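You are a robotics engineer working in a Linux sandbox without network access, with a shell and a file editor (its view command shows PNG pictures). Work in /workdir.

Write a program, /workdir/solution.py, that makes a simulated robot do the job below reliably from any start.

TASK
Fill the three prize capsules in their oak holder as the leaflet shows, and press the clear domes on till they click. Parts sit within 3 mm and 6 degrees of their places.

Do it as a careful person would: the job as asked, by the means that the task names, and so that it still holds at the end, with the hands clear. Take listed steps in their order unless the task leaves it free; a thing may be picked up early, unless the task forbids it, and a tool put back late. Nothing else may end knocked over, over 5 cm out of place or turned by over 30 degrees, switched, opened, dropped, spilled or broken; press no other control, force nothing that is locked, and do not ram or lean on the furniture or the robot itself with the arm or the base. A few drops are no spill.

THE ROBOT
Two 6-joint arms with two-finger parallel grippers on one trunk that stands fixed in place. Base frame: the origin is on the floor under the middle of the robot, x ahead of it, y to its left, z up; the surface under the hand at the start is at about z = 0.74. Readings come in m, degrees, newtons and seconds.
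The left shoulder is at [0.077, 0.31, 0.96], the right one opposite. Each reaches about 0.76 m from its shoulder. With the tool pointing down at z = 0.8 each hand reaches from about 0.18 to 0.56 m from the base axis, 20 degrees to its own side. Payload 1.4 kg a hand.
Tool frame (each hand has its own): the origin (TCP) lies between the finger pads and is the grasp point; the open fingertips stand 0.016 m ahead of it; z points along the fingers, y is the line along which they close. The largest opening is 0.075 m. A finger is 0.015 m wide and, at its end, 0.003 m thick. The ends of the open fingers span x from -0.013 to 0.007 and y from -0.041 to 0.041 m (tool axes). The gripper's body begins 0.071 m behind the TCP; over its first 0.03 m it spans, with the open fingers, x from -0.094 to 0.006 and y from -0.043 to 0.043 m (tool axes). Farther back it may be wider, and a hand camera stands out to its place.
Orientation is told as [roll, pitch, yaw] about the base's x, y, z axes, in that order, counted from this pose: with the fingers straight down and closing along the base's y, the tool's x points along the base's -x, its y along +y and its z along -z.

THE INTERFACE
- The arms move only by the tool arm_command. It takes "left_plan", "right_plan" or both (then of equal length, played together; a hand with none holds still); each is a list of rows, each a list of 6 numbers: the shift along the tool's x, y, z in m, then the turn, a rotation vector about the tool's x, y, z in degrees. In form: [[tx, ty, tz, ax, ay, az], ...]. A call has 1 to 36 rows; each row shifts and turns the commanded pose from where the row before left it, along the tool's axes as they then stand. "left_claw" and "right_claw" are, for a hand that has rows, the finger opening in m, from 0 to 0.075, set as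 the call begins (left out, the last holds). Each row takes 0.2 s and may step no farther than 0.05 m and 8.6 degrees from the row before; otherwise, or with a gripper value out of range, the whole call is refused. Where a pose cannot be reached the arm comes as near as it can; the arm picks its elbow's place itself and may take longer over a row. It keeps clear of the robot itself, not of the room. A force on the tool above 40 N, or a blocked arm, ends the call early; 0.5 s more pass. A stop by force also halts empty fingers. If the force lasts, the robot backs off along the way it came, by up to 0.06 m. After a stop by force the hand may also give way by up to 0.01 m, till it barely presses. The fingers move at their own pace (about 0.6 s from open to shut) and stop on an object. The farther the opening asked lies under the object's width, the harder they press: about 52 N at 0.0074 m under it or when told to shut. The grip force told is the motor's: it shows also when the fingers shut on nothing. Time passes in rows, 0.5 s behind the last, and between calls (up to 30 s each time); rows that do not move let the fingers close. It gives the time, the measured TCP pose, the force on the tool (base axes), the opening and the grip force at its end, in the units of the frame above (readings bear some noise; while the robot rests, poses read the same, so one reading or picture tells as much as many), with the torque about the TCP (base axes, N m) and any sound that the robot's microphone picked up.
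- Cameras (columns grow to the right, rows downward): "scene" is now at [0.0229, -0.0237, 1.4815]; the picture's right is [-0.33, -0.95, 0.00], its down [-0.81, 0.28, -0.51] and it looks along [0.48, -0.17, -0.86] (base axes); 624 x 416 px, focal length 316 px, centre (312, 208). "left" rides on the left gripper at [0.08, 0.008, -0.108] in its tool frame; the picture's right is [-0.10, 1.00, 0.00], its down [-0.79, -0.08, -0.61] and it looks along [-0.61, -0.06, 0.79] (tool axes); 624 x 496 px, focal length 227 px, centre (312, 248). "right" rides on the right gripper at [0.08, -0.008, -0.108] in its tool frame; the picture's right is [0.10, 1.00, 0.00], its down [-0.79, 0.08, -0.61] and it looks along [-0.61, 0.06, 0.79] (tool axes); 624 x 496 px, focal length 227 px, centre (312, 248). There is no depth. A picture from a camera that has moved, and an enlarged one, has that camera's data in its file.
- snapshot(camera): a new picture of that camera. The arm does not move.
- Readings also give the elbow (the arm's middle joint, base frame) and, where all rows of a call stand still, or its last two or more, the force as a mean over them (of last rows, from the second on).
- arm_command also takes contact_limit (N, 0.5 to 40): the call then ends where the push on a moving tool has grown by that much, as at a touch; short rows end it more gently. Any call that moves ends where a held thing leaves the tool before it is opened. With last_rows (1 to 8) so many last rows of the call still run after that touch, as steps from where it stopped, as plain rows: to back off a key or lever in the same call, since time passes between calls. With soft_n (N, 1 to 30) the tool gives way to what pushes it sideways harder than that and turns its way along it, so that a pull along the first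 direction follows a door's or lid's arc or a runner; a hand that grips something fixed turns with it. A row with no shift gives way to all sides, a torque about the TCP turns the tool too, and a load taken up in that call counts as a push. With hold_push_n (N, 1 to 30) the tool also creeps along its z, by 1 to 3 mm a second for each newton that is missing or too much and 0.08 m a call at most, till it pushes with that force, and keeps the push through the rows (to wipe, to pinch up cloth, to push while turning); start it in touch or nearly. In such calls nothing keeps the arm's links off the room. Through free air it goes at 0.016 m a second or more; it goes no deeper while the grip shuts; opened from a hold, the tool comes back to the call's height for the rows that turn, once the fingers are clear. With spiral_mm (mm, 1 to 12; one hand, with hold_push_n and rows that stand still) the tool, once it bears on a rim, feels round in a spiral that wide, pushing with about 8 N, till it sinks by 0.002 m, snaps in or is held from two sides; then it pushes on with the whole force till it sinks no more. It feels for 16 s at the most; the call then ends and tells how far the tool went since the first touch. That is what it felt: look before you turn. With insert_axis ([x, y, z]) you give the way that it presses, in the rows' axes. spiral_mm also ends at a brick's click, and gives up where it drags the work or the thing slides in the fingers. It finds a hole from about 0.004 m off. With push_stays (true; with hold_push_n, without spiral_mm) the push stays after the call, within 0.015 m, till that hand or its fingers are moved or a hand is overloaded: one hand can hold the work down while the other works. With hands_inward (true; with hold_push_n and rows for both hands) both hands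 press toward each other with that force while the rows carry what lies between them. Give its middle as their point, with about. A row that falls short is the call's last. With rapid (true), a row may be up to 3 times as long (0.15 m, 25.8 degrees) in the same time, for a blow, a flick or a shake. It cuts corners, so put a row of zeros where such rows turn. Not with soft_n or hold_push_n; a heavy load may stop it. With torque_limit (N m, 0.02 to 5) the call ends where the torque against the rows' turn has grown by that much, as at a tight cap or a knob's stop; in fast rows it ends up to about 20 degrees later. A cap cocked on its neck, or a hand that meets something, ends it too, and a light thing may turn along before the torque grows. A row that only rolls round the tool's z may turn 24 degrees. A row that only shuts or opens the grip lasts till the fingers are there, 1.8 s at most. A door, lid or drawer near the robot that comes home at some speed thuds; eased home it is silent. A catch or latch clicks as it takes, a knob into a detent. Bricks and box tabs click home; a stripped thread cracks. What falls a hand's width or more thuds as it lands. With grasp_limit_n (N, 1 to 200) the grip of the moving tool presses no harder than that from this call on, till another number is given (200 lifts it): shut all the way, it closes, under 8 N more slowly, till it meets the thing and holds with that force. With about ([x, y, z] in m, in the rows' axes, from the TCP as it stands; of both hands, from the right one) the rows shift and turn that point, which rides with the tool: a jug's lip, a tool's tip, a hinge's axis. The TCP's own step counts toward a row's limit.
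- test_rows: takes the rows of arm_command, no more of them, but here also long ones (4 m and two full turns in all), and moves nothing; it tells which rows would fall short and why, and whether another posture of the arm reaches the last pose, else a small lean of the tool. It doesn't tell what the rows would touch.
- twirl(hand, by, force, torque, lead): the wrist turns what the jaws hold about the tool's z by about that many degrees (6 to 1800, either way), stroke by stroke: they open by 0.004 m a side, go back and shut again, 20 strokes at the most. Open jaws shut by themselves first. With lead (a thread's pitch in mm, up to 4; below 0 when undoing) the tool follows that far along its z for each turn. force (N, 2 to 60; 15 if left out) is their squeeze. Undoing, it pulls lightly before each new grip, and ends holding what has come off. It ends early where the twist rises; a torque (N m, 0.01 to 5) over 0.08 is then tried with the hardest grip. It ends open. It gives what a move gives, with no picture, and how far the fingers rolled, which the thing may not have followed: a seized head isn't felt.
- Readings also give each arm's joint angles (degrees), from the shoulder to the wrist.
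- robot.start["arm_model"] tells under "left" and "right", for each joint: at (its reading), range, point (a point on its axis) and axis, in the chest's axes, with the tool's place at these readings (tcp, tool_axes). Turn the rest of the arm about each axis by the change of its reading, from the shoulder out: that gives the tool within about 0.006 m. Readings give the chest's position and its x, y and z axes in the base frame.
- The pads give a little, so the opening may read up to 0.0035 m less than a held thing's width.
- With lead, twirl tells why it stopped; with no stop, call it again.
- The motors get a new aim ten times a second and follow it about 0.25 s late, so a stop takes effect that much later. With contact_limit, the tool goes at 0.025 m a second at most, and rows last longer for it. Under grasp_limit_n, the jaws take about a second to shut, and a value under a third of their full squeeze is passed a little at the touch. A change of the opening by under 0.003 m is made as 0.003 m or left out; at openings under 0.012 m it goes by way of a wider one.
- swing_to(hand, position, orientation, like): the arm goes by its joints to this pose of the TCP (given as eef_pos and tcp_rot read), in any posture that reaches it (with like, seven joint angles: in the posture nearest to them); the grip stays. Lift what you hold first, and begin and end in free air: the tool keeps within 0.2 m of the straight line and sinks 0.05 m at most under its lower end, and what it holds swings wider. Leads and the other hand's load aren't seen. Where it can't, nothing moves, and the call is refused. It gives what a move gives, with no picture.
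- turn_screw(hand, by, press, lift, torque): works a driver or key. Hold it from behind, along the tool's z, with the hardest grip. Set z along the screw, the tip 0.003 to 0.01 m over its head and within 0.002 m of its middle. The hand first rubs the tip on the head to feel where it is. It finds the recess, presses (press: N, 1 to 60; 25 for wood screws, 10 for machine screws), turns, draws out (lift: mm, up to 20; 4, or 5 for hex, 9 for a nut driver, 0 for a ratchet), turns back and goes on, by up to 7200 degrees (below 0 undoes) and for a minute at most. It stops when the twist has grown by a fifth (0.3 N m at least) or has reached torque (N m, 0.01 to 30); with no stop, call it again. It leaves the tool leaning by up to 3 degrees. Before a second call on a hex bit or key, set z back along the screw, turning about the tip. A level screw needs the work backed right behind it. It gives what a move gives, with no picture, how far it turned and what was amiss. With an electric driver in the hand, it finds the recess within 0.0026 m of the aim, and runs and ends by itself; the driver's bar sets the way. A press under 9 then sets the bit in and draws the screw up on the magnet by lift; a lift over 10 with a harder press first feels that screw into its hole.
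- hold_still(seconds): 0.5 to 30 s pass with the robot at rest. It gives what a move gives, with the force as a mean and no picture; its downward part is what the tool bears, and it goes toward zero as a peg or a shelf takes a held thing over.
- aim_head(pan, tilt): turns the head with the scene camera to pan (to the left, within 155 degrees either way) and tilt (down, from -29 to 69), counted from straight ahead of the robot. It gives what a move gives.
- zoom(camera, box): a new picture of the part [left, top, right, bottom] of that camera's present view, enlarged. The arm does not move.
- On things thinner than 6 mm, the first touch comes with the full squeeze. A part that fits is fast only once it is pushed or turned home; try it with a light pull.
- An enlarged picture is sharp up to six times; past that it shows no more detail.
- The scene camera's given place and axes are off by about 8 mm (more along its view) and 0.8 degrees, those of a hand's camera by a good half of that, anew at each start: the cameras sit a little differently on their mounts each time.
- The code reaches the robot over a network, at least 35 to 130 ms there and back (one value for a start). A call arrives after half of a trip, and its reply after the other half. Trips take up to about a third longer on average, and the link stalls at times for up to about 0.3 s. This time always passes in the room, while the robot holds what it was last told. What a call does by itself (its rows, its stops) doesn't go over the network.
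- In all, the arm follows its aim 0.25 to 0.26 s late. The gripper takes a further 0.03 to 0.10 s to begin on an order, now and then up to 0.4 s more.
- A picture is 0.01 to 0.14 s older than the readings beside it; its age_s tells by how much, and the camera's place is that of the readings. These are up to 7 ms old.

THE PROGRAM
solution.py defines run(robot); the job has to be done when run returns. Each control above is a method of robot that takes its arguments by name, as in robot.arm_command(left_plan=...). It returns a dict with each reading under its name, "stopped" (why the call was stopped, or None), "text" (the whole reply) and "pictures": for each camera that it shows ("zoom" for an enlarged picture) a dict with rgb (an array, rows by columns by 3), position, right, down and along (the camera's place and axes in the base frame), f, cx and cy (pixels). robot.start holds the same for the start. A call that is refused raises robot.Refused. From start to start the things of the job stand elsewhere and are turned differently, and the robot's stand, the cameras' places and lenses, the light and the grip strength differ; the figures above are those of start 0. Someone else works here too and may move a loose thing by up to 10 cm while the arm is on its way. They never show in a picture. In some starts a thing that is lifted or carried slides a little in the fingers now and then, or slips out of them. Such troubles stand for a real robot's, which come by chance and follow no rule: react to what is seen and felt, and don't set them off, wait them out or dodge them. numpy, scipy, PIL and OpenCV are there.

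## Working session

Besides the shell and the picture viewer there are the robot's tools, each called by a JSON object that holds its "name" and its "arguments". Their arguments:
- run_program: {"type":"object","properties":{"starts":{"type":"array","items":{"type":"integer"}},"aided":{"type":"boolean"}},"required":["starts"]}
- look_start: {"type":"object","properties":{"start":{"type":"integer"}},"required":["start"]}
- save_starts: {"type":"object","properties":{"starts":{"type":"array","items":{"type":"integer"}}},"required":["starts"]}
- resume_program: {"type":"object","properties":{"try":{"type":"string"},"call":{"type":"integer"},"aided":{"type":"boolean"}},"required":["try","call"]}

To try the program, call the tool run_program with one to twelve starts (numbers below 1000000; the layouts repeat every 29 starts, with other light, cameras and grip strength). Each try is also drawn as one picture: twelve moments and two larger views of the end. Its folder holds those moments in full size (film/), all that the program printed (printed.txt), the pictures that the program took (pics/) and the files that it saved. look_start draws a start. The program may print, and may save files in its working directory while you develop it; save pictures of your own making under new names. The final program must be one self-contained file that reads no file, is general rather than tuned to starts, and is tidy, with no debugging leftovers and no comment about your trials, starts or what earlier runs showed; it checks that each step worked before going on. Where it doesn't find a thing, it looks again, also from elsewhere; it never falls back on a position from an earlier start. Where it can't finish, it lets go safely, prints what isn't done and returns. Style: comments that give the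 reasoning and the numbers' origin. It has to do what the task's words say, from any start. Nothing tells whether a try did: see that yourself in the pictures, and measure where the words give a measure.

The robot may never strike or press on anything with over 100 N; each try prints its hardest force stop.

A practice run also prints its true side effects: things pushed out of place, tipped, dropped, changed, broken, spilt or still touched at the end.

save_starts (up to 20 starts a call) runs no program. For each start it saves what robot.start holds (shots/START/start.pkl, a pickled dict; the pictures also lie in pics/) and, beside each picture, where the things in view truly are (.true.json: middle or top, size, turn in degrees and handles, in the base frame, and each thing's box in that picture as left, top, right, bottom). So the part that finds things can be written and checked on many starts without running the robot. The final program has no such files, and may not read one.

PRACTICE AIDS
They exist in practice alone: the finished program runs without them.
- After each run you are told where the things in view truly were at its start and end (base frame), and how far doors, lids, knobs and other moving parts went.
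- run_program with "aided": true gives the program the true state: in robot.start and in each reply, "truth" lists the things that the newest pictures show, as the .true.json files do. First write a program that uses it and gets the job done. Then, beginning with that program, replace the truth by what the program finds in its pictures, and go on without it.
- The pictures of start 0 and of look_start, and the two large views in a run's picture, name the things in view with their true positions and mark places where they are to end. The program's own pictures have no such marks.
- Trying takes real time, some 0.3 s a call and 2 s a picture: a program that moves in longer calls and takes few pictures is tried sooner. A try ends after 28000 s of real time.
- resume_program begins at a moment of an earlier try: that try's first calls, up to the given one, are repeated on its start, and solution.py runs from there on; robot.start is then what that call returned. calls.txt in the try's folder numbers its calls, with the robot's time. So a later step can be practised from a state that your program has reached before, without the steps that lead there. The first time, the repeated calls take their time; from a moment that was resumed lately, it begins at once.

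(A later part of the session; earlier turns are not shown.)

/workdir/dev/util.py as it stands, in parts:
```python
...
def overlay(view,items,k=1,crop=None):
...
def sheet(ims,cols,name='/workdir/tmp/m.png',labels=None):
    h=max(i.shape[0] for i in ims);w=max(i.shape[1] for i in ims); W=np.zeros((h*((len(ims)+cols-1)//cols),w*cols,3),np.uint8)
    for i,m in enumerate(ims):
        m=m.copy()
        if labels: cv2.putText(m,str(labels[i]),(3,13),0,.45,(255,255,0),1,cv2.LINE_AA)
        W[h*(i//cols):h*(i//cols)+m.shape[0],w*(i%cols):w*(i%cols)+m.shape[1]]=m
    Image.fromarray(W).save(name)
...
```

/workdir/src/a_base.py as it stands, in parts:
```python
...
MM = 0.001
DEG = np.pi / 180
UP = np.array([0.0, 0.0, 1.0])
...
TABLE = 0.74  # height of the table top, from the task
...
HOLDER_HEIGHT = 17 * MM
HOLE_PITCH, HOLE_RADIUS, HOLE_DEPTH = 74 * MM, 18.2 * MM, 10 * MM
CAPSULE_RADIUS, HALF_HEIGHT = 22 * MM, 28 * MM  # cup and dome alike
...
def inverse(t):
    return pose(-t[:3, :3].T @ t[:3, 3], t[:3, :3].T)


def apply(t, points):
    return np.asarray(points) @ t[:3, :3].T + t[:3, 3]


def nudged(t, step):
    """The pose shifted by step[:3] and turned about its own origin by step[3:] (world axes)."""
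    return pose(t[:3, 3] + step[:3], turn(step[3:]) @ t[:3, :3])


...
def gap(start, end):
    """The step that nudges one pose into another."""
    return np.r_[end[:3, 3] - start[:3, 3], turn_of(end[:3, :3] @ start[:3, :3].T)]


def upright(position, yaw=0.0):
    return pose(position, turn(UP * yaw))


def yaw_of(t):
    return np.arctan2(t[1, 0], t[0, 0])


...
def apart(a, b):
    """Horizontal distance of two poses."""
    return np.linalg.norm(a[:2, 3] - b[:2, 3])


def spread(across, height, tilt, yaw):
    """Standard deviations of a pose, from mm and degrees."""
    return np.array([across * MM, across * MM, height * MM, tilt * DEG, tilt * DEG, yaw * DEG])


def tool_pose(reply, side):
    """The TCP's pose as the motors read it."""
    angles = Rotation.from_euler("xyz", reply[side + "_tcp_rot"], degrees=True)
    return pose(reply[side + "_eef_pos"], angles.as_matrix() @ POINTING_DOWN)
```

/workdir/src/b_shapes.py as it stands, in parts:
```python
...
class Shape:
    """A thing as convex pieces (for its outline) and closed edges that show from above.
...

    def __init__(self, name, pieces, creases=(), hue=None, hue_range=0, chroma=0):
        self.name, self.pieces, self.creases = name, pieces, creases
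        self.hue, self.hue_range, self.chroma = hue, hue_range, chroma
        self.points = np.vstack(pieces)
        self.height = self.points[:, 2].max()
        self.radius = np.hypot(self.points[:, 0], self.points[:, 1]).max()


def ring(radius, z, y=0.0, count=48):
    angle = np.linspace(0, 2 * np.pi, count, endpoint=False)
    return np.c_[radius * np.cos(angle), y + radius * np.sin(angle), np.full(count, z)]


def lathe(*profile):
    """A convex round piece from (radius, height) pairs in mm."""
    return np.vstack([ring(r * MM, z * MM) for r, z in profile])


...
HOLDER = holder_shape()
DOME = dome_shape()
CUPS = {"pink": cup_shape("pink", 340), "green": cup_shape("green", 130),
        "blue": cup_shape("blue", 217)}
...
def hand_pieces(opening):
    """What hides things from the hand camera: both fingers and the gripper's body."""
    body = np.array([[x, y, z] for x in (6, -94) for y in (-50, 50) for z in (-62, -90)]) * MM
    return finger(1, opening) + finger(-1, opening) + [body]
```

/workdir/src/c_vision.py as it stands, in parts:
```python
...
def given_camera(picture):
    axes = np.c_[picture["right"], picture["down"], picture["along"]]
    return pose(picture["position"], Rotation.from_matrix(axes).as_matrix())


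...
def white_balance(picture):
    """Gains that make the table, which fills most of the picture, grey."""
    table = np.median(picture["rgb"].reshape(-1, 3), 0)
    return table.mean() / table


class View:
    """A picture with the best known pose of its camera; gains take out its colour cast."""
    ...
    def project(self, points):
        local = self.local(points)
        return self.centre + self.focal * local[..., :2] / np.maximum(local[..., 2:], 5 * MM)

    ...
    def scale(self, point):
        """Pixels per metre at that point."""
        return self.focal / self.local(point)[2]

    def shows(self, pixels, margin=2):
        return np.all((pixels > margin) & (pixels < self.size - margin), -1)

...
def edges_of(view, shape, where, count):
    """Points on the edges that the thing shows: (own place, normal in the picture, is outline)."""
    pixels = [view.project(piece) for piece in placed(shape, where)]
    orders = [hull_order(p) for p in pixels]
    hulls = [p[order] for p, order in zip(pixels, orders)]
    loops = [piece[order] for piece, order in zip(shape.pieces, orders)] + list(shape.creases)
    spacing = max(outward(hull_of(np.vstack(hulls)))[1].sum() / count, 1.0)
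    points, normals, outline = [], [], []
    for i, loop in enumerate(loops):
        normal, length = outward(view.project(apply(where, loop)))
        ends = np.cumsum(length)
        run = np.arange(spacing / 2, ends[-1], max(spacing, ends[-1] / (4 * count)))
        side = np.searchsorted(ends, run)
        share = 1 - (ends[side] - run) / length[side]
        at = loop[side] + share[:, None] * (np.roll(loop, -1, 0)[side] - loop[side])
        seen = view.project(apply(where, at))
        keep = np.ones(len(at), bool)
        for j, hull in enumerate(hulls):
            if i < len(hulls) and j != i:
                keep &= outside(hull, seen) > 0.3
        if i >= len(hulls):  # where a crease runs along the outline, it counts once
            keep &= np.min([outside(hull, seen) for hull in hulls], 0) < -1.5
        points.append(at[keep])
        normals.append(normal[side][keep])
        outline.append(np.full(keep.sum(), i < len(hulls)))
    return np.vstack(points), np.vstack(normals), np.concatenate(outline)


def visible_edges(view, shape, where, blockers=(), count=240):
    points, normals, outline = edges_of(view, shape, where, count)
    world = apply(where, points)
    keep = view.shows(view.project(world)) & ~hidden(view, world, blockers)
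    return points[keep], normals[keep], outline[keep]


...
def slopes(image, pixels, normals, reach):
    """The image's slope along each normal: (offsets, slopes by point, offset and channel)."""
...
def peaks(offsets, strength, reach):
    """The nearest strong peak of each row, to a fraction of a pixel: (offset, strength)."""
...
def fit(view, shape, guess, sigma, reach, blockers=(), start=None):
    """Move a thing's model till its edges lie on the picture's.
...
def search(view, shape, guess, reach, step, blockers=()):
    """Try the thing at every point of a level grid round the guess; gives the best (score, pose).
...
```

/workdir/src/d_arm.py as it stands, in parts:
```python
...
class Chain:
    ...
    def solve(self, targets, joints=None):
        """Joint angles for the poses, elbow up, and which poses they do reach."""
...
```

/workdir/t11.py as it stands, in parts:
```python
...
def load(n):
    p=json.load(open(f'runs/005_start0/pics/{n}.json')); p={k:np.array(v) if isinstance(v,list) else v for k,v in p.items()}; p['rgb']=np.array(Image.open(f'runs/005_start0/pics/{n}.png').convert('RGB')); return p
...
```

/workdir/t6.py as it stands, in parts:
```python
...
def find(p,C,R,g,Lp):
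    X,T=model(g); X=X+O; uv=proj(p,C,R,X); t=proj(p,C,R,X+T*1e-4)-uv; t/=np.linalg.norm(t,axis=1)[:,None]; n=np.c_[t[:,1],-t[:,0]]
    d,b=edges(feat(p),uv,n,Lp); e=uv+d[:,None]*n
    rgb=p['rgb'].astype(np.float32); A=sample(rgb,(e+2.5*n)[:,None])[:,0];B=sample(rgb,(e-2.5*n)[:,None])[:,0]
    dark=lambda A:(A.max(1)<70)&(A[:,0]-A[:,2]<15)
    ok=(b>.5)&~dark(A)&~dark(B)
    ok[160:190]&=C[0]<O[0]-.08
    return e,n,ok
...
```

{"name": "run_program", "arguments": {"starts": [0,1,2], "aided": true}}

```text
start 0: the program crashed; ended at 5 s after 5 calls; force stops 0; side effects: none; picture: runs/009_start0/film.png
truly, at the start (base frame, m): capsule cup middle [0.637, 0.135, 0.754], turned -1.0 degrees; puffy star charm middle [0.46, -0.048, 0.746], turned -119.0 degrees; capsule cup middle [0.448, 0.219, 0.754], turned 127.0 degrees; puffy heart charm middle [0.39, 0.09, 0.746], turned 45.0 degrees; capsule cup middle [0.554, 0.163, 0.754], turned -105.0 degrees; puffy flower charm middle [0.524, 0.231, 0.746], turned -58.0 degrees; capsule dome middle [0.516, -0.4, 0.754], turned -139.0 degrees; capsule dome middle [0.659, -0.34, 0.754], turned -102.0 degrees; capsule dome middle [0.326, -0.2, 0.754], turned -52.0 degrees; gumball bead middle [0.475, 0.445, 0.764], turned -90.0 degrees; gumball bead middle [0.475, 0.495, 0.764], turned -90.0 degrees; gumball bead middle [0.475, 0.395, 0.764], turned -90.0 degrees; bead rest middle [0.475, 0.445, 0.747], turned -90.0 degrees; dispenser tube middle [0.555, 0.345, 0.781], turned -90.0 degrees; dispenser lid middle [0.555, 0.42, 0.746], turned -90.0 degrees; catch cup middle [0.555, 0.495, 0.749], turned -90.0 degrees
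truly, at the end (base frame, m): capsule cup middle [0.637, 0.135, 0.754], turned -1.0 degrees; puffy star charm middle [0.46, -0.048, 0.746], turned -119.0 degrees; capsule cup middle [0.448, 0.219, 0.754], turned 127.0 degrees; puffy heart charm middle [0.39, 0.09, 0.746], turned 45.0 degrees; capsule cup middle [0.554, 0.163, 0.754], turned -105.0 degrees; puffy flower charm middle [0.524, 0.231, 0.746], turned -58.0 degrees; capsule dome middle [0.516, -0.4, 0.754], turned -139.0 degrees; capsule dome middle [0.659, -0.34, 0.754], turned -102.0 degrees; capsule dome middle [0.326, -0.2, 0.754], turned -52.0 degrees; gumball bead middle [0.475, 0.495, 0.764], turned -90.0 degrees; gumball bead middle [0.475, 0.445, 0.764], turned -90.0 degrees; bead rest middle [0.475, 0.445, 0.747], turned -90.0 degrees; gumball bead middle [0.475, 0.395, 0.764], turned -90.0 degrees; catch cup middle [0.555, 0.495, 0.749], turned -90.0 degrees; dispenser lid middle [0.555, 0.42, 0.746], turned -90.0 degrees; dispenser tube middle [0.555, 0.345, 0.781], turned -90.0 degrees
Traceback (most recent call last):
  File "solution.py", line 720, in run
    b=[t for t in r['truth'] if 'butter' in t['name']][0]['centre']
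      ~~~~~~~~~~~~~~~~~~~~~~~~~~~~~~~~~~~~~~~~~~~~~~~~^^^
IndexError: list index out of range

start 1: the program crashed; ended at 6 s after 5 calls; force stops 0; side effects: none; picture: runs/009_start1/film.png
truly, at the start (base frame, m): capsule cup middle [0.278, 0.215, 0.754], turned 48.0 degrees; puffy star charm middle [0.59, 0.282, 0.746], turned 76.0 degrees; capsule cup middle [0.422, 0.224, 0.754], turned 36.0 degrees; puffy heart charm middle [0.385, -0.135, 0.746], turned 124.0 degrees; capsule cup middle [0.571, 0.404, 0.754], turned -153.0 degrees; puffy flower charm middle [0.473, 0.36, 0.746], turned 7.0 degrees; capsule dome middle [0.339, 0.066, 0.754], turned 111.0 degrees; capsule dome middle [0.563, -0.272, 0.754], turned -7.0 degrees; capsule dome middle [0.538, -0.083, 0.754], turned -39.0 degrees; dispenser tube middle [0.505, 0.445, 0.781], turned -90.0 degrees; gumball bead middle [0.425, 0.495, 0.764], turned -90.0 degrees; gumball bead middle [0.425, 0.545, 0.764], turned -90.0 degrees; bead rest middle [0.425, 0.545, 0.747], turned -90.0 degrees; dispenser lid middle [0.505, 0.52, 0.746], turned -90.0 degrees; puffy butterfly charm middle [0.551, 0.04, 0.746], turned -78.0 degrees; gumball bead middle [0.425, 0.595, 0.764], turned -90.0 degrees
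truly, at the end (base frame, m): capsule cup middle [0.278, 0.215, 0.754], turned 48.0 degrees; puffy star charm middle [0.59, 0.282, 0.746], turned 76.0 degrees; capsule cup middle [0.422, 0.224, 0.754], turned 36.0 degrees; puffy heart charm middle [0.385, -0.135, 0.746], turned 124.0 degrees; capsule cup middle [0.571, 0.404, 0.754], turned -153.0 degrees; puffy flower charm middle [0.473, 0.36, 0.746], turned 7.0 degrees; capsule dome middle [0.339, 0.066, 0.754], turned 111.0 degrees; capsule dome middle [0.563, -0.272, 0.754], turned -7.0 degrees; capsule dome middle [0.538, -0.083, 0.754], turned -39.0 degrees; gumball bead middle [0.425, 0.545, 0.764], turned -90.0 degrees; gumball bead middle [0.425, 0.495, 0.764], turned -90.0 degrees; gumball bead middle [0.425, 0.595, 0.764], turned -90.0 degrees; bead rest middle [0.425, 0.545, 0.747], turned -90.0 degrees; dispenser tube middle [0.505, 0.445, 0.781], turned -90.0 degrees; dispenser lid middle [0.505, 0.52, 0.746], turned -90.0 degrees; catch cup middle [0.505, 0.595, 0.749], turned -90.0 degrees
Traceback (most recent call last):
  File "solution.py", line 720, in run
    b=[t for t in r['truth'] if 'butter' in t['name']][0]['centre']
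      ~~~~~~~~~~~~~~~~~~~~~~~~~~~~~~~~~~~~~~~~~~~~~~~~^^^
IndexError: list index out of range

start 2: the program crashed; ended at 6 s after 5 calls; force stops 0; side effects: none; picture: runs/009_start2/film.png
truly, at the start (base frame, m): capsule cup middle [0.48, 0.258, 0.754], turned -154.0 degrees; puffy star charm middle [0.542, 0.088, 0.746], turned -23.0 degrees; capsule cup middle [0.425, 0.371, 0.754], turned -136.0 degrees; puffy heart charm middle [0.375, 0.146, 0.746], turned 9.0 degrees; capsule cup middle [0.64, 0.144, 0.754], turned -78.0 degrees; puffy flower charm middle [0.385, -0.111, 0.746], turned -123.0 degrees; capsule dome middle [0.542, -0.018, 0.754], turned -100.0 degrees; capsule dome middle [0.375, -0.225, 0.754], turned 42.0 degrees; capsule dome middle [0.519, -0.107, 0.754], turned -122.0 degrees; dispenser tube middle [0.505, 0.445, 0.781], turned -90.0 degrees; gumball bead middle [0.425, 0.495, 0.764], turned -90.0 degrees; puffy butterfly charm middle [0.551, 0.04, 0.746], turned -78.0 degrees; gumball bead middle [0.425, 0.545, 0.764], turned -90.0 degrees; bead rest middle [0.425, 0.545, 0.747], turned -90.0 degrees; dispenser lid middle [0.505, 0.52, 0.746], turned -90.0 degrees; gumball bead middle [0.425, 0.595, 0.764], turned -90.0 degrees
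truly, at the end (base frame, m): capsule cup middle [0.48, 0.258, 0.754], turned -154.0 degrees; puffy star charm middle [0.542, 0.088, 0.746], turned -23.0 degrees; capsule cup middle [0.425, 0.371, 0.754], turned -136.0 degrees; puffy heart charm middle [0.375, 0.146, 0.746], turned 9.0 degrees; capsule cup middle [0.64, 0.144, 0.754], turned -78.0 degrees; puffy flower charm middle [0.385, -0.111, 0.746], turned -123.0 degrees; capsule dome middle [0.542, -0.018, 0.754], turned -100.0 degrees; capsule dome middle [0.375, -0.225, 0.754], turned 42.0 degrees; capsule dome middle [0.519, -0.107, 0.754], turned -122.0 degrees; gumball bead middle [0.425, 0.495, 0.764], turned -90.0 degrees; gumball bead middle [0.425, 0.545, 0.764], turned -90.0 degrees; gumball bead middle [0.425, 0.595, 0.764], turned -90.0 degrees; bead rest middle [0.425, 0.545, 0.747], turned -90.0 degrees; dispenser tube middle [0.505, 0.445, 0.781], turned -90.0 degrees; dispenser lid middle [0.505, 0.52, 0.746], turned -90.0 degrees; catch cup middle [0.505, 0.595, 0.749], turned -90.0 degrees
Traceback (most recent call last):
  File "solution.py", line 720, in run
    b=[t for t in r['truth'] if 'butter' in t['name']][0]['centre']
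      ~~~~~~~~~~~~~~~~~~~~~~~~~~~~~~~~~~~~~~~~~~~~~~~~^^^
IndexError: list index out of range
```

```bash
cd /workdir && cat >> src/c_vision.py <<'E'
def hunt(view, shape, guesses, sigma, reach, step, blockers=(), keep=6):
    """Search round each guess and fit the most promising finds; gives the fits, best first."""
    finds = sorted((search(view, shape, guess, reach, step, blockers) for guess in guesses),
                   key=lambda find: -find[0])
    fits = [fit(view, shape, where, sigma, 1.5 * step, blockers) for _, where in finds[:keep]]
    return sorted(fits, key=lambda found: -found.support)


def variants(where, rises=(0,), yaws=(0,)):
    """The pose raised by each rise (mm) and turned by each yaw (degrees)."""
    return [nudged(where, np.r_[UP * rise * MM, UP * yaw * DEG]) for rise in rises for yaw in yaws]


E
cat > t17.py <<'E'
exec(open('dev/util.py').read())
U=np.array([MM]*3+[DEG]*3); OUT={}
for s in range(29,41):
    L=pickle.load(open(f'runs/008_start{s}/log.pkl','rb')); p=L['wide']; C=given_camera(p); G=white_balance(L['tiles'][1])
    t0=time.time(); v=View(p,C,G)
    fs=sorted((search(v,HOLDER,g,.12,.005) for y in(-.12,.12) for g in variants(upright([.46,y,TABLE]),yaws=range(-20,21,4))),key=lambda f:-f[0])
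    g=fs[0][1]
    z=View(L['holder'],C,G); F=hunt(z,HOLDER,variants(g,(-16,-8,0,8,16),(-2,0,2)),spread(20,10,.8,3),.012,.002); f=F[0]
    H=upright([*f.where[:2,3],TABLE],yaw_of(f.where)); C2=H@inverse(f.where)@C
    print(s,np.round([x[0] for x in fs[:4]],2),np.round([x.support for x in F],2),H[:2,3]*1000,gap(H,f.where)/U,round(time.time()-t0,1))
    tiles=[View(t,C2,G) for t in L['tiles']]
    T=[t for t in L['truth'] if 'dome' in t['name']]
    t0=time.time(); c=[]
    for v in tiles:
        for x in np.arange(.24,.73,.06):
            for y in np.arange(-.54,.55,.06):
                g=upright([x,y,TABLE])
                if v.shows(v.project(g[:3,3]),-20): c.append(search(v,DOME,g,.03,.002))
    c.sort(key=lambda a:-a[0]); k=[]
    for sc,w in c:
        if all(apart(w,o[1])>.03 for o in k): k.append((sc,w))
    AT=[t for t in L['truth']]
    def nm(w):
        t=min(AT,key=lambda t:np.linalg.norm(np.array(t['centre'][:2])-w[:2,3])); return t['name'].split()[-1] if np.linalg.norm(np.array(t['centre'][:2])-w[:2,3])<.03 else str(w[:2,3])
    print('    ',[(round(float(sc),2),nm(w)) for sc,w in k[:11]],round(time.time()-t0,1))
    OUT[s]=(H,C2,G)
pickle.dump(OUT,open('tmp/scenecal.pkl','wb'))
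E
python3 t17.py
```

```text
29 [0.88 0.76 0.72 0.6 ] [0.87 0.87 0.87 0.87 0.87 0.87] [507.58 -37.07] [ 0.    0.   14.87 -0.63  0.5   0.  ] 0.6
     [(0.87, 'dome'), (0.8, 'cup'), (0.78, 'dome'), (0.76, 'dome'), (0.74, 'cup'), (0.68, 'cup'), (0.68, 'cup'), (0.62, 'lid'), (0.53, '[0.6  0.37]'), (0.51, 'bead'), (0.5, 'bead')] 0.8
30 [0.82 0.77 0.68 0.6 ] [0.88 0.87 0.87 0.87 0.87 0.79] [448.69  68.41] [ 0.    0.   11.86  0.21  0.76 -0.  ] 0.6
     [(0.84, 'dome'), (0.84, 'dome'), (0.82, 'dome'), (0.82, 'cup'), (0.7, 'cup'), (0.63, 'lid'), (0.61, '[ 0.44 -0.  ]'), (0.61, 'cup'), (0.56, '[0.55 0.48]'), (0.52, '[ 0.73 -0.06]'), (0.52, '[0.72 0.22]')] 0.8
31 [0.88 0.8  0.78 0.63] [0.9  0.88 0.88 0.88 0.88 0.88] [460.21  62.37] [ 0.    0.   18.42 -0.17 -0.35 -0.  ] 0.6
     [(0.8, 'dome'), (0.8, 'cup'), (0.76, 'dome'), (0.73, 'dome'), (0.72, 'cup'), (0.69, 'lid'), (0.65, 'cup'), (0.56, '[ 0.45 -0.  ]'), (0.56, 'cup'), (0.55, 'bead'), (0.54, '[0.55 0.48]')] 0.7
32 [0.88 0.73 0.7  0.64] [0.88 0.88 0.88 0.88 0.88 0.88] [456.99  65.06] [ 0.    0.   14.65 -0.07  0.36  0.  ] 0.5
     [(0.83, 'dome'), (0.82, 'cup'), (0.81, 'dome'), (0.76, 'dome'), (0.65, 'cup'), (0.64, 'lid'), (0.6, 'cup'), (0.59, '[ 0.45 -0.  ]'), (0.59, 'cup'), (0.58, '[0.55 0.48]'), (0.52, '[0.72 0.23]')] 0.8
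33 [0.81 0.67 0.66 0.56] [0.88 0.88 0.88 0.88 0.88 0.88] [445.61  22.59] [ 0.    0.    9.35  0.11  0.4  -0.  ] 0.6
     [(0.81, 'dome'), (0.79, 'cup'), (0.77, 'cup'), (0.73, 'dome'), (0.7, 'lid'), (0.65, 'cup'), (0.64, 'cup'), (0.64, 'dome'), (0.6, '[0.72 0.47]'), (0.6, '[0.67 0.01]'), (0.58, '[ 0.73 -0.14]')] 0.8
34 [0.91 0.77 0.75 0.63] [0.88 0.88 0.88 0.88 0.88 0.88] [508.26  63.44] [ 0.    0.    3.85  0.04  0.05 -0.  ] 0.6
     [(0.81, 'dome'), (0.79, 'dome'), (0.74, 'cup'), (0.72, 'cup'), (0.69, 'cup'), (0.58, '[ 0.5  -0.01]'), (0.56, 'lid'), (0.56, 'bead'), (0.53, '[0.61 0.48]'), (0.5, 'cup'), (0.48, 'bead')] 0.8
35 [0.88 0.77 0.73 0.63] [0.88 0.88 0.88 0.88 0.88 0.88] [437.72  69.5 ] [ 0.    0.    6.31  0.01  1.03 -0.  ] 0.6
     [(0.81, 'cup'), (0.78, 'dome'), (0.78, 'dome'), (0.7, 'dome'), (0.65, 'cup'), (0.6, '[0.48 0.51]'), (0.58, '[ 0.43 -0.  ]'), (0.57, '[0.72 0.2 ]'), (0.55, '[0.53 0.49]'), (0.54, '[0.68 0.01]'), (0.52, '[ 0.75 -0.09]')] 0.8
36 [0.79 0.68 0.65 0.59] [0.88 0.87 0.87 0.87 0.48 0.48] [468.06 -32.81] [ 0.    0.   29.95 -0.4  -0.45 -0.  ] 0.5
     [(0.92, 'cup'), (0.81, 'dome'), (0.77, 'dome'), (0.75, 'dome'), (0.74, 'cup'), (0.69, 'cup'), (0.69, 'cup'), (0.65, 'lid'), (0.58, 'bead'), (0.58, '[0.56 0.37]'), (0.55, '[0.42 0.57]')] 0.9
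37 [0.87 0.78 0.75 0.61] [0.88 0.88 0.88 0.88 0.88 0.88] [489.34 -25.43] [ 0.    0.   20.69  0.4   0.76 -0.  ] 0.6
     [(0.82, 'cup'), (0.8, '[ 0.59 -0.38]'), (0.79, 'cup'), (0.78, 'cup'), (0.73, 'dome'), (0.71, 'cup'), (0.68, 'dome'), (0.67, '[0.59 0.38]'), (0.63, 'lid'), (0.6, '[ 0.72 -0.57]'), (0.59, '[ 0.71 -0.01]')] 0.8
38 [0.88 0.76 0.74 0.59] [0.87 0.87 0.87 0.87 0.87 0.87] [441.89  15.55] [ 0.    0.    6.83  0.16  0.19 -0.  ] 0.6
     [(0.84, 'dome'), (0.82, 'cup'), (0.77, 'cup'), (0.77, 'cup'), (0.77, 'dome'), (0.67, 'lid'), (0.66, 'dome'), (0.62, '[0.53 0.43]'), (0.56, '[0.72 0.44]'), (0.55, 'bead'), (0.53, 'bead')] 0.8
39 [0.89 0.81 0.74 0.67] [0.88 0.87 0.87 0.87 0.87 0.87] [515.93 113.53] [ 0.    0.    1.51 -0.13  0.22  0.  ] 0.6
     [(0.84, 'cup'), (0.78, 'dome'), (0.74, 'dome'), (0.73, 'cup'), (0.68, 'cup'), (0.67, 'dome'), (0.66, 'lid'), (0.55, '[0.62 0.53]'), (0.52, '[ 0.74 -0.44]'), (0.49, '[ 0.74 -0.19]'), (0.48, '[0.75 0.34]')] 0.8
40 [0.82 0.71 0.7  0.58] [0.88 0.88 0.87 0.87 0.87 0.86] [436.88 -71.85] [ 0.    0.   27.79  0.09  0.11 -0.  ] 0.6
     [(0.83, 'cup'), (0.81, 'dome'), (0.79, '[ 0.57 -0.41]'), (0.76, 'cup'), (0.74, 'cup'), (0.73, '[ 0.43 -0.25]'), (0.68, '[0.41 0.54]'), (0.63, 'cup'), (0.61, '[0.71 0.06]'), (0.6, '[ 0.7  -0.22]'), (0.59, 'lid')] 0.8
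```

```bash
cd /workdir && cat > t18.py <<'E'
exec(open('dev/util.py').read())
U=np.array([MM]*3+[DEG]*3); CAL=pickle.load(open('tmp/scenecal.pkl','rb')); OUT={}
def mk(hx,hy,hz,pitch,r):
    top = np.array([[x * hx, y * hy, hz] for x, y in ((-1, -1), (1, -1), (1, 1), (-1, 1))])
    return Shape("holder", [np.vstack([top, top * [1, 1, 0]])], [top] + [ring(r, hz, k * pitch) for k in (1, 0, -1)])
R=[]
for s in range(29,41):
    L=pickle.load(open(f'runs/008_start{s}/log.pkl','rb')); H,C,G=CAL[s]; C=given_camera(L['wide'])
    T={tuple(t['centre']):t for t in L['truth']}
    for c in('scene','left','right'):
        for t in json.load(open(f'shots/{s%29}/pics/000_{c}.true.json'))['things']: T.setdefault(tuple(t['centre']),t)
    for it in range(3):
        obs=[]
        for t in T.values():
            if t['name'] not in('capsule cup','capsule dome'): continue
            g=upright([*t['centre'][:2],TABLE])
            for p in L['tiles']:
                v=View(p,C,G)
                if not v.shows(v.project(g[:3,3]),30): continue
                shs=[DOME] if 'dome' in t['name'] else CUPS.values()
                sc,w,sh=max(((*search(v,sh,g,.03 if it==0 else .004,.002),sh) for sh in shs),key=lambda a:a[0])
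                f=fit(v,sh,w,spread(10,.01,.01,.01),.003)
                if f.support>.7: obs.append((v,v.project(f.where[:3,3]+UP*.014),np.array(t['centre'])))
        def res(x):
            o=[]
            for v,u,X in obs: v.camera=nudged(C,x); o+=list(v.project(X)-u)
            return np.r_[o,gap(given_camera(L['wide']),nudged(C,x))/spread(10,15,1,1)*.3]
        r=least_squares(res,np.zeros(6),x_scale=.01,loss='soft_l1'); C=nudged(C,r.x)
    z=View(L['holder'],C,G); f=hunt(z,HOLDER,variants(H,(0,8,16)),spread(20,30,1,3),.03,.002)[0]
    k=(C[2,3]-TABLE)/(C[2,3]-f.where[2,3]); P=C[:3,3]+(f.where[:3,3]-C[:3,3])*k
    print(s,len(obs),r.fun[:-6].std().round(2),gap(given_camera(L['wide']),C)/U,'scale %.4f'%k,P*1000,gap(np.eye(4),f.where)[3:]/DEG)
    OUT[s]=(upright(P),C,G,list(T.values()))
pickle.dump(OUT,open('tmp/scenetrue.pkl','wb'))
E
python3 t18.py
```

```text
29 4 0.16 [-4.61 -3.29 -8.38  0.99 -0.24 -0.26] scale 1.0108 [511.09 -30.33 740.  ] [ 0.19  0.25 -0.08]
30 6 0.44 [ 5.33 -2.54 -3.81 -0.34 -0.28  1.05] scale 1.0132 [461.91  70.27 740.  ] [-0.1   0.5  -0.01]
31 3 0.05 [ 2.94 -0.74 -6.63  0.51  0.55  0.13] scale 1.0114 [460.92  69.86 740.  ] [0.26 0.15 0.25]
32 4 0.15 [-5.02  7.33 -9.26 -0.27 -0.42  0.15] scale 1.0114 [462.05  70.77 740.  ] [-0.33 -0.04  0.13]
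33 5 0.19 [ 3.7  -4.86 -6.7   0.06 -0.63  0.17] scale 1.0102 [461.53  19.98 740.  ] [ 0.14 -0.18  0.13]
34 4 0.23 [-1.    7.53 10.89 -0.25  0.23  0.12] scale 1.0166 [512.27  69.77 740.  ] [-0.34  0.34 -0.01]
35 4 0.23 [ 6.79  1.74  1.01 -0.29 -0.78  0.13] scale 1.0173 [461.55  69.55 740.  ] [-0.27  0.3   0.17]
36 1 0.0 [-5.4   0.71 -4.71  0.05  0.8   0.14] scale 1.0266 [464.1  -31.25 740.  ] [-0.38  0.32  0.38]
37 4 0.08 [  8.58  -1.76 -16.48  -0.46  -0.6    0.36] scale 1.0131 [511.65 -30.37 740.  ] [0.05 0.21 0.13]
38 3 0.07 [15.57  8.29  2.78 -0.23  0.11 -0.11] scale 1.0119 [460.95  20.26 740.  ] [-0.02  0.3  -0.11]
39 2 0.05 [-6.31 -1.21 11.33  0.13  0.34  0.56] scale 1.0137 [510.71 120.36 740.  ] [-0.01  0.55 -0.18]
40 5 0.26 [ 17.81  -3.25 -21.42  -0.33  -0.16  -0.06] scale 1.0114 [461.18 -80.53 740.  ] [-0.15 -0.02 -0.13]
```

```bash
cd /workdir && cat >> dev/util.py <<'E'
from scipy.spatial import cKDTree
U=np.array([MM]*3+[DEG]*3)
def refine(build,x,sx,obs,rounds=5,reach=2.5,verbose=True):
    """obs: list of [view,pose,blockers,prior pose,sigma]; joint shape fit, poses marginalised"""
    x=np.array(x,float);x0=x.copy();sx=np.array(sx,float)
    for it in range(rounds):
        sh=build(x); Hs=np.diag(sx**-2.);g=(x0-x)/sx**2; sup=[];rms=[]
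        alts=[build(x+.05*np.eye(len(x))[i]*np.minimum(sx,1)) for i in range(len(x))]
        for o in obs:
            v,w,bl,pr,sg=o; f=fit(v,sh,pr,sg,.0008,bl,start=w); o[1]=w=f.where; sup.append(f.support)
            pts,n,_=visible_edges(v,sh,w,bl); W=apply(w,pts); u=v.project(W); rc=max(reach,.0005*v.scale(w[:3,3]))
            off,sl=slopes(v.tone,u,n,rc); m,stv=peaks(off,np.linalg.norm(sl,axis=2),rc)
            wt=(stv>.12)/(1+(m/(.3*rc))**2)**2/(.5*rc)**2; rms.append(np.sqrt((wt*m*m).sum()/wt.sum()))
            Jp=np.array([((v.project(apply(nudged(w,1e-5*e),pts))-u)*n).sum(1)/1e-5 for e in np.eye(6)]).T
            def dist(s2):
                p2,n2,_=edges_of(v,s2,w,900); u2=v.project(apply(w,p2)); d,i=cKDTree(np.c_[u2,3*n2]).query(np.c_[u,3*n]); return np.clip(((u2[i]-u)*n2[i]).sum(1),-1.5,1.5)*(d<2)
            d0=dist(sh); Jx=np.array([(dist(a)-d0)/(.05*min(sx[i],1)) for i,a in enumerate(alts)]).T
            A=Jp.T@(Jp*wt[:,None])+np.diag(sg**-2.); B=Jp.T@(Jx*wt[:,None]); b=Jp.T@(wt*m)+gap(w,pr)/sg**2
            Hs+=Jx.T@(Jx*wt[:,None])-B.T@np.linalg.solve(A,B); g+=Jx.T@(wt*m)-B.T@np.linalg.solve(A,b)
        x=x+np.linalg.solve(Hs,g)
        if verbose: print(it,x,'sup',np.mean(sup).round(3),'rms',np.mean(rms).round(3))
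    print('sd',np.sqrt(np.diag(np.linalg.inv(Hs))), 'sups',np.round(sup,2))
    return x
E
cat > t19.py <<'E'
exec(open('dev/util.py').read())
L=pickle.load(open('runs/006_start0/log.pkl','rb'))
st=pickle.load(open('shots/0/start.pkl','rb'))
H=upright([.51,-.03,TABLE])
def mk(x):
    hx,hy,hz,r=np.array(x)*MM
    top = np.array([[x * hx, y * hy, hz] for x, y in ((-1, -1), (1, -1), (1, 1), (-1, 1))])
    return Shape("holder", [np.vstack([top, top * [1, 1, 0]])], [top] + [ring(r, hz, k * .075) for k in (1, 0, -1)])
x=[36.4,125.4,17.3,18.4]; S=mk(x); obs=[]
for e in L[1:45]:
    h,_,p=e; M=inverse(tool_pose(st,h))@given_camera(st['pictures'][h])
    C=given_camera(p); v=View(p,C); T=C@inverse(M)
    bl=[apply(T,x) for x in hand_pieces(.075)]
    f=hunt(v,S,variants(H,(-20,-10,0,10,20),(-3,0,3)),spread(20,20,4,4),.04,.004,bl)[0]
    if f.support>.84 and f.count>300: obs.append([v,f.where,bl,f.where,spread(20,20,4,4)])
print(len(obs)); refine(mk,x,[1,1,1,1],obs,3)
T=pickle.load(open('tmp/scenetrue.pkl','rb')); obs=[]
for s,(Hh,C,G,_) in T.items():
    L=pickle.load(open(f'runs/008_start{s}/log.pkl','rb')); v=View(L['holder'],C,G)
    f=hunt(v,S,variants(Hh,(-8,0,8)),spread(20,30,1,3),.01,.002)[0]; obs.append([v,f.where,(),f.where,spread(20,20,.3,4)])
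refine(mk,x,[1,1,1,1],obs,3)
for o in obs: print(o[1][:3,3]*1000)
E
python3 t19.py
```

```text
34
0 [ 36.37 125.46  17.54  18.31] sup 0.92 rms 0.262
1 [ 36.35 125.48  17.73  18.28] sup 0.924 rms 0.258
2 [ 36.33 125.49  17.91  18.26] sup 0.922 rms 0.255
sd [0.04 0.07 0.1  0.02] sups [0.82 0.97 0.95 0.92 0.82 0.86 0.9  0.93 0.89 0.93 0.89 0.89 0.96 0.98 0.96 0.93 0.9  0.98 0.91 0.94 0.89 0.99 0.9  0.96 0.94 0.92 0.98 0.88 0.99 0.88 0.91 0.95 0.87 0.98]
0 [ 36.34 125.26  17.28  18.41] sup 0.881 rms 0.226
1 [ 36.33 125.23  17.25  18.42] sup 0.879 rms 0.222
2 [ 36.33 125.22  17.23  18.42] sup 0.879 rms 0.221
sd [0.05 0.09 0.12 0.03] sups [0.87 0.88 0.89 0.88 0.88 0.88 0.88 0.88 0.89 0.88 0.88 0.88]
[510.87 -30.32 740.26]
[460.67  70.06 742.07]
[460.44  69.76 740.76]
[461.66  70.71 740.61]
[461.63  19.98 739.79]
[509.37  69.4  744.47]
[458.61  69.1  745.07]
[457.13 -30.73 751.61]
[510.46 -30.29 741.78]
[460.4   20.24 740.94]
[509.06 119.97 742.47]
[460.79 -80.45 740.64]
```

```bash
cd /workdir && sed -i 's/^HOLDER_HALF = .*/HOLDER_HALF = (36.3 * MM, 125.3 * MM)/; s/^HOLDER_HEIGHT = .*/HOLDER_HEIGHT = 17.8 * MM/; s/= 74 \* MM, 18.2 \* MM, 10 \* MM/= 75 * MM, 18.3 * MM, 10 * MM/' src/a_base.py && cat > t20.py <<'E'
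exec(open('dev/util.py').read())
L=pickle.load(open('runs/006_start0/log.pkl','rb'))[45:]
ims=[];lab=[];OB={'cup':[],'dome':[]}
for e in L:
    _,_,p,z,X=e
    if X[2]<.75 or z is None: continue
    sh=DOME if X[1]<0 else CUPS['green' if X[0]<.5 else 'blue']
    v=View(z,given_camera(z),white_balance(p)); g=upright([X[0],X[1],TABLE])
    f=hunt(v,sh,variants(g,(0,6,12,18)),spread(20,20,3,1),.024,.001)[0]
    print(sh.name,f.support,f.count,gap(g,f.where)/U)
    ims.append(overlay(v,[(sh,f.where)],1,(f.where[:3,3]+[0,0,.014],460))); lab.append(round(f.support,2))
    OB['dome' if sh is DOME else 'cup'].append((z,v.camera,white_balance(p),f.where))
sheet(ims,3,labels=lab); pickle.dump(OB,open('tmp/roundfits.pkl','wb'))
E
python3 t20.py
```

```text
green cup 0.8397129186602871 418 [-1.26 -2.78  0.46 -0.54 -3.3   0.11]
green cup 0.7974683544303798 395 [ 0.21 -1.68  3.04  0.08 -3.22 -0.05]
blue cup 0.8197969543147208 394 [-0.46 -5.34  3.82 -0.22 -3.4  -0.25]
dome 0.8875 240 [-3.13  7.17  7.39  2.26  0.13 -0.04]
dome 0.9958333333333333 240 [-4.87  5.33  5.98  2.26  1.39 -0.06]
dome 0.9791666666666666 240 [-1.38  0.24  7.62  1.04  0.11 -0.08]
dome 1.0 240 [-1.73  1.57  5.45  1.65  0.21  0.12]
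```

View /workdir/tmp/m.png

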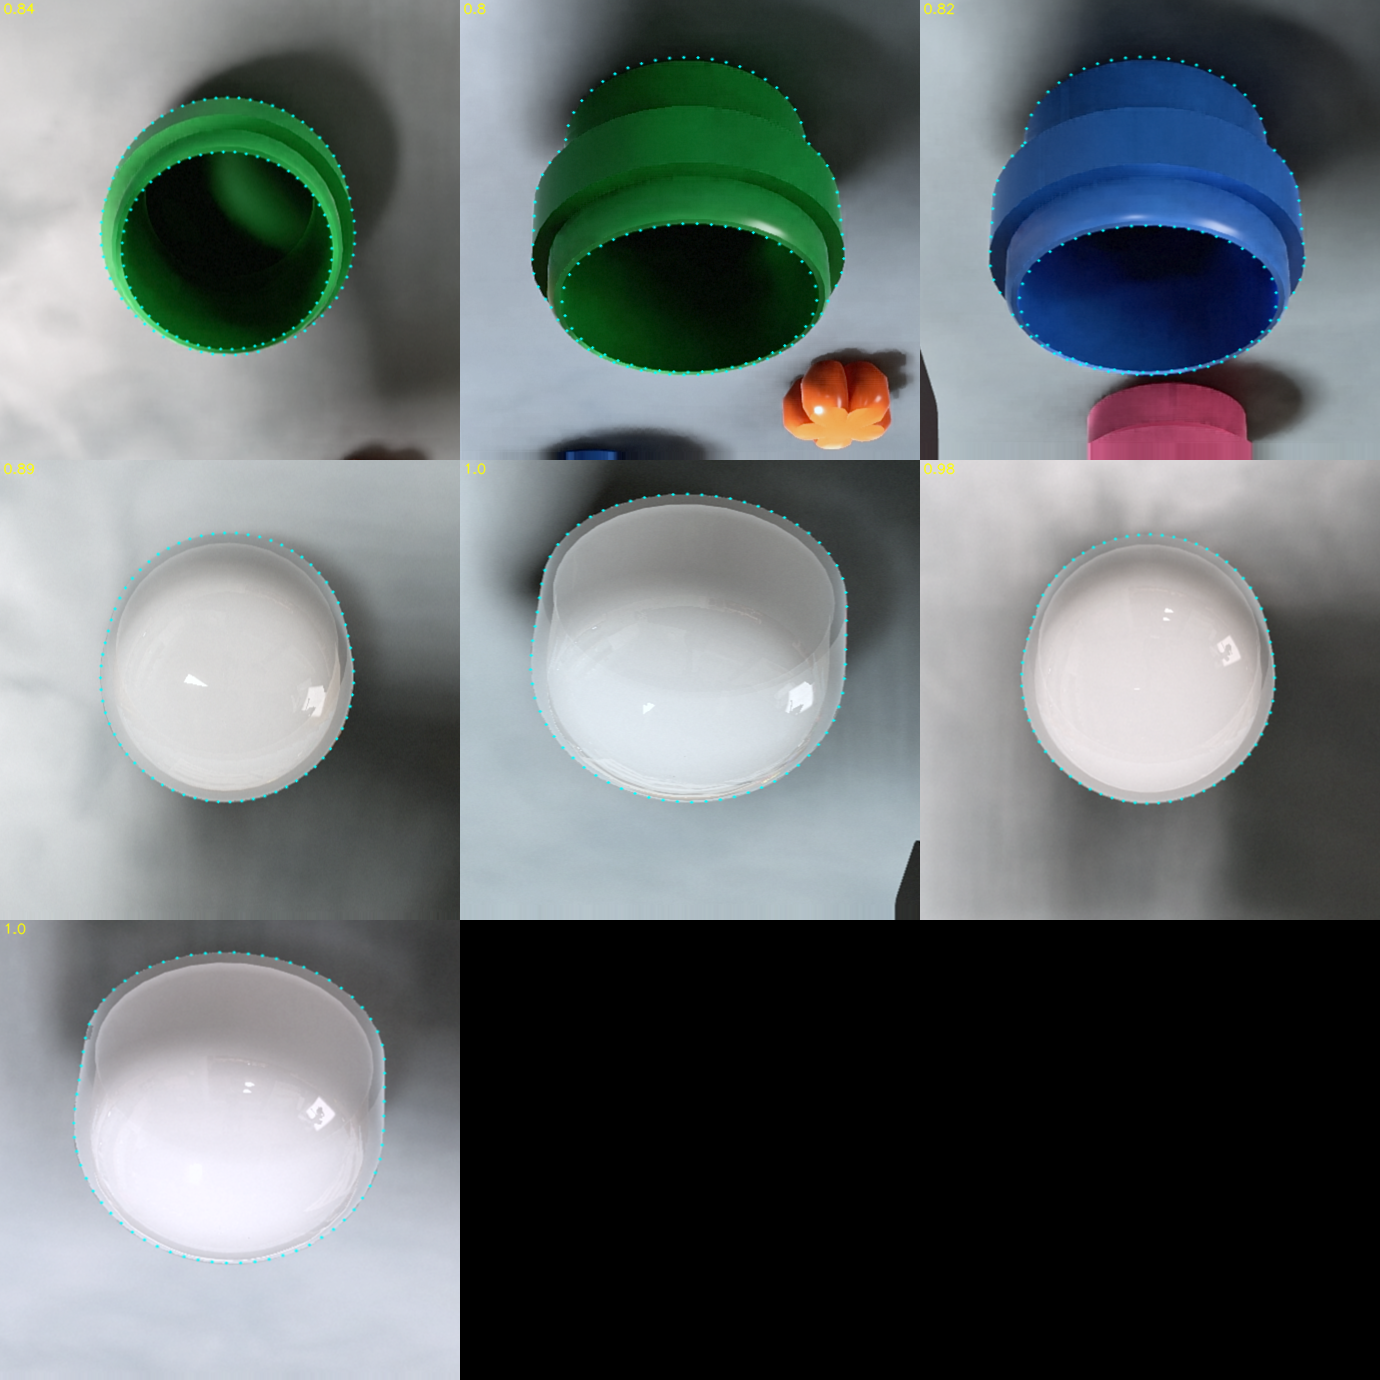

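```bash
cd /workdir && python3 - <<'E'
s=open('src/b_shapes.py').read()
s=s.replace('''    def __init__(self, name, pieces, creases=(), hue=None, hue_range=0, chroma=0):
        self.name, self.pieces, self.creases = name, pieces, creases
''','''    def __init__(self, name, pieces, creases=(), hue=None, hue_range=0, chroma=0, clear=False):
        self.name, self.pieces, self.creases, self.clear = name, pieces, creases, clear
''')
open('src/b_shapes.py','w').write(s)
s=open('src/c_vision.py').read()
s=s.replace("if i < len(hulls) and j != i:","if i < len(hulls) and j != i and not shape.clear:")
open('src/c_vision.py','w').write(s)
E
cat > t21.py <<'E'
exec(open('dev/util.py').read())
OB=pickle.load(open('tmp/roundfits.pkl','rb'))
def cup(x):
    fr,z0,z1,sr,sz,tr,mr,mz=x
    return Shape('c',[lathe((fr,0),(fr,z0)),lathe((22,z0),(22,z1)),lathe((sr,z1),(sr,sz),(tr,28))],[ring(mr*MM,mz*MM)])
obs=[[View(z,C,G),w,(),w,spread(20,20,2,1)] for z,C,G,w in OB['cup']]
x=refine(cup,[18,12.5,22,19.7,26.5,18.5,17.7,28],[1,1,1,1,1,1,1,.01],obs,6)
def dome(x):
    h,top,ri,ti=x; A=np.linspace(0,88*DEG,14)
    return Shape('d',[lathe((r,0),*[(r*np.cos(a),h+(t-h)*np.sin(a)) for a in A]) for r,t in((22,top),(ri,ti))],clear=True)
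obs=[[View(z,C,G),w,(),w,spread(20,20,1,1)] for z,C,G,w in OB['dome']]
x=refine(dome,[12,28,20,26],[2,1,1,1],obs,6)
ims=[overlay(o[0],[(dome(x),o[1])],1,(o[1][:3,3]+[0,0,.014],400)) for o in obs]
T=pickle.load(open('tmp/scenetrue.pkl','rb')); D=dome(x)
for s,(Hh,C,G,_) in T.items():
    L=pickle.load(open(f'runs/008_start{s}/log.pkl','rb'))
    for t,z in L['close']:
        if 'dome' not in t['name']: continue
        v=View(z,C,G); g=upright([*t['centre'][:2],TABLE]); f=hunt(v,D,[g],spread(10,20,.3,1),.02,.001)[0]
        print(s,round(f.support,2),gap(g,f.where)[:3]/MM)
        if f.support<.7 or len(ims)<6: ims.append(overlay(v,[(D,f.where)],2,(f.where[:3,3]+[0,0,.014],400)))
sheet(ims[:12],4)
E
python3 t21.py
```

```text
0 [17.89 12.63 21.98 19.58 26.75 18.73 17.84 28.  ] sup 0.81 rms 0.438
1 [17.83 12.69 21.99 19.59 26.64 18.8  17.9  28.  ] sup 0.88 rms 0.359
2 [17.79 12.71 21.97 19.67 26.45 18.81 17.91 28.  ] sup 0.888 rms 0.327
3 [17.76 12.71 21.98 19.67 26.43 18.82 17.93 28.  ] sup 0.892 rms 0.321
4 [17.74 12.71 21.99 19.68 26.43 18.82 17.93 28.  ] sup 0.893 rms 0.32
5 [17.71 12.7  21.99 19.67 26.44 18.82 17.93 28.  ] sup 0.895 rms 0.321
sd [0.06 0.11 0.1  0.18 0.39 0.05 0.03 0.01] sups [0.98 0.86 0.85]
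0 [11.84 28.09 19.96 26.2 ] sup 0.712 rms 0.446
1 [11.74 28.09 19.9  26.34] sup 0.742 rms 0.424
2 [11.61 28.06 19.85 26.52] sup 0.818 rms 0.399
3 [11.48 28.04 19.82 26.66] sup 0.845 rms 0.363
4 [11.44 28.04 19.8  26.72] sup 0.854 rms 0.341
5 [11.43 28.04 19.8  26.74] sup 0.858 rms 0.341
sd [0.14 0.11 0.02 0.11] sups [0.9  0.78 0.96 0.79]
29 0.58 [-5.62  6.41  4.15]
29 0.79 [-6.12  3.95  4.13]
29 0.77 [-2.2   1.52  5.14]
30 0.81 [-4.32 -1.26 10.66]
30 0.77 [-3.6   2.19  5.51]
30 0.74 [-6.29  1.57  9.15]
31 0.57 [-6.4  -0.15  4.61]
31 0.44 [-1.76  2.32  0.08]
31 0.48 [-2.5   0.54 -1.32]
32 0.79 [-7.06 -1.52 10.04]
32 0.77 [-5.17  3.57  9.78]
32 0.82 [-5.4   2.35  9.96]
33 0.79 [-2.54  2.83  4.58]
33 0.77 [ 1.78  0.36 -3.75]
33 0.82 [-2.15  0.68  3.87]
34 0.54 [-5.17 -0.83  7.99]
34 0.51 [-2.72  1.55  4.09]
34 0.55 [-1.31  0.59  2.  ]
35 0.62 [ 2.62 -2.44 -4.4 ]
35 0.65 [ 4.36 -1.87 -4.12]
35 0.55 [-3.12  0.17  5.47]
36 0.55 [ 6.91 -1.62 -1.79]
36 0.65 [10.23 -5.2  -5.5 ]
36 0.47 [ 2.16 -2.97  5.94]
37 0.7 [-0.59  0.13 -0.28]
37 0.67 [-6.02  5.43  7.71]
37 0.71 [-0.21 -0.45 -0.59]
38 0.62 [-4.23  2.8   4.6 ]
38 0.82 [-6.29 -0.48  5.49]
38 0.6 [-0.48  0.85 -0.69]
39 0.56 [-12.73   2.63  16.51]
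39 0.62 [-1.86  0.57 -1.03]
39 0.44 [-3.68 -0.12 -1.21]
40 0.77 [-4.17 -0.44  4.82]
40 0.8 [-3.78  3.5   4.89]
40 0.65 [-2.39  1.23  2.22]
```

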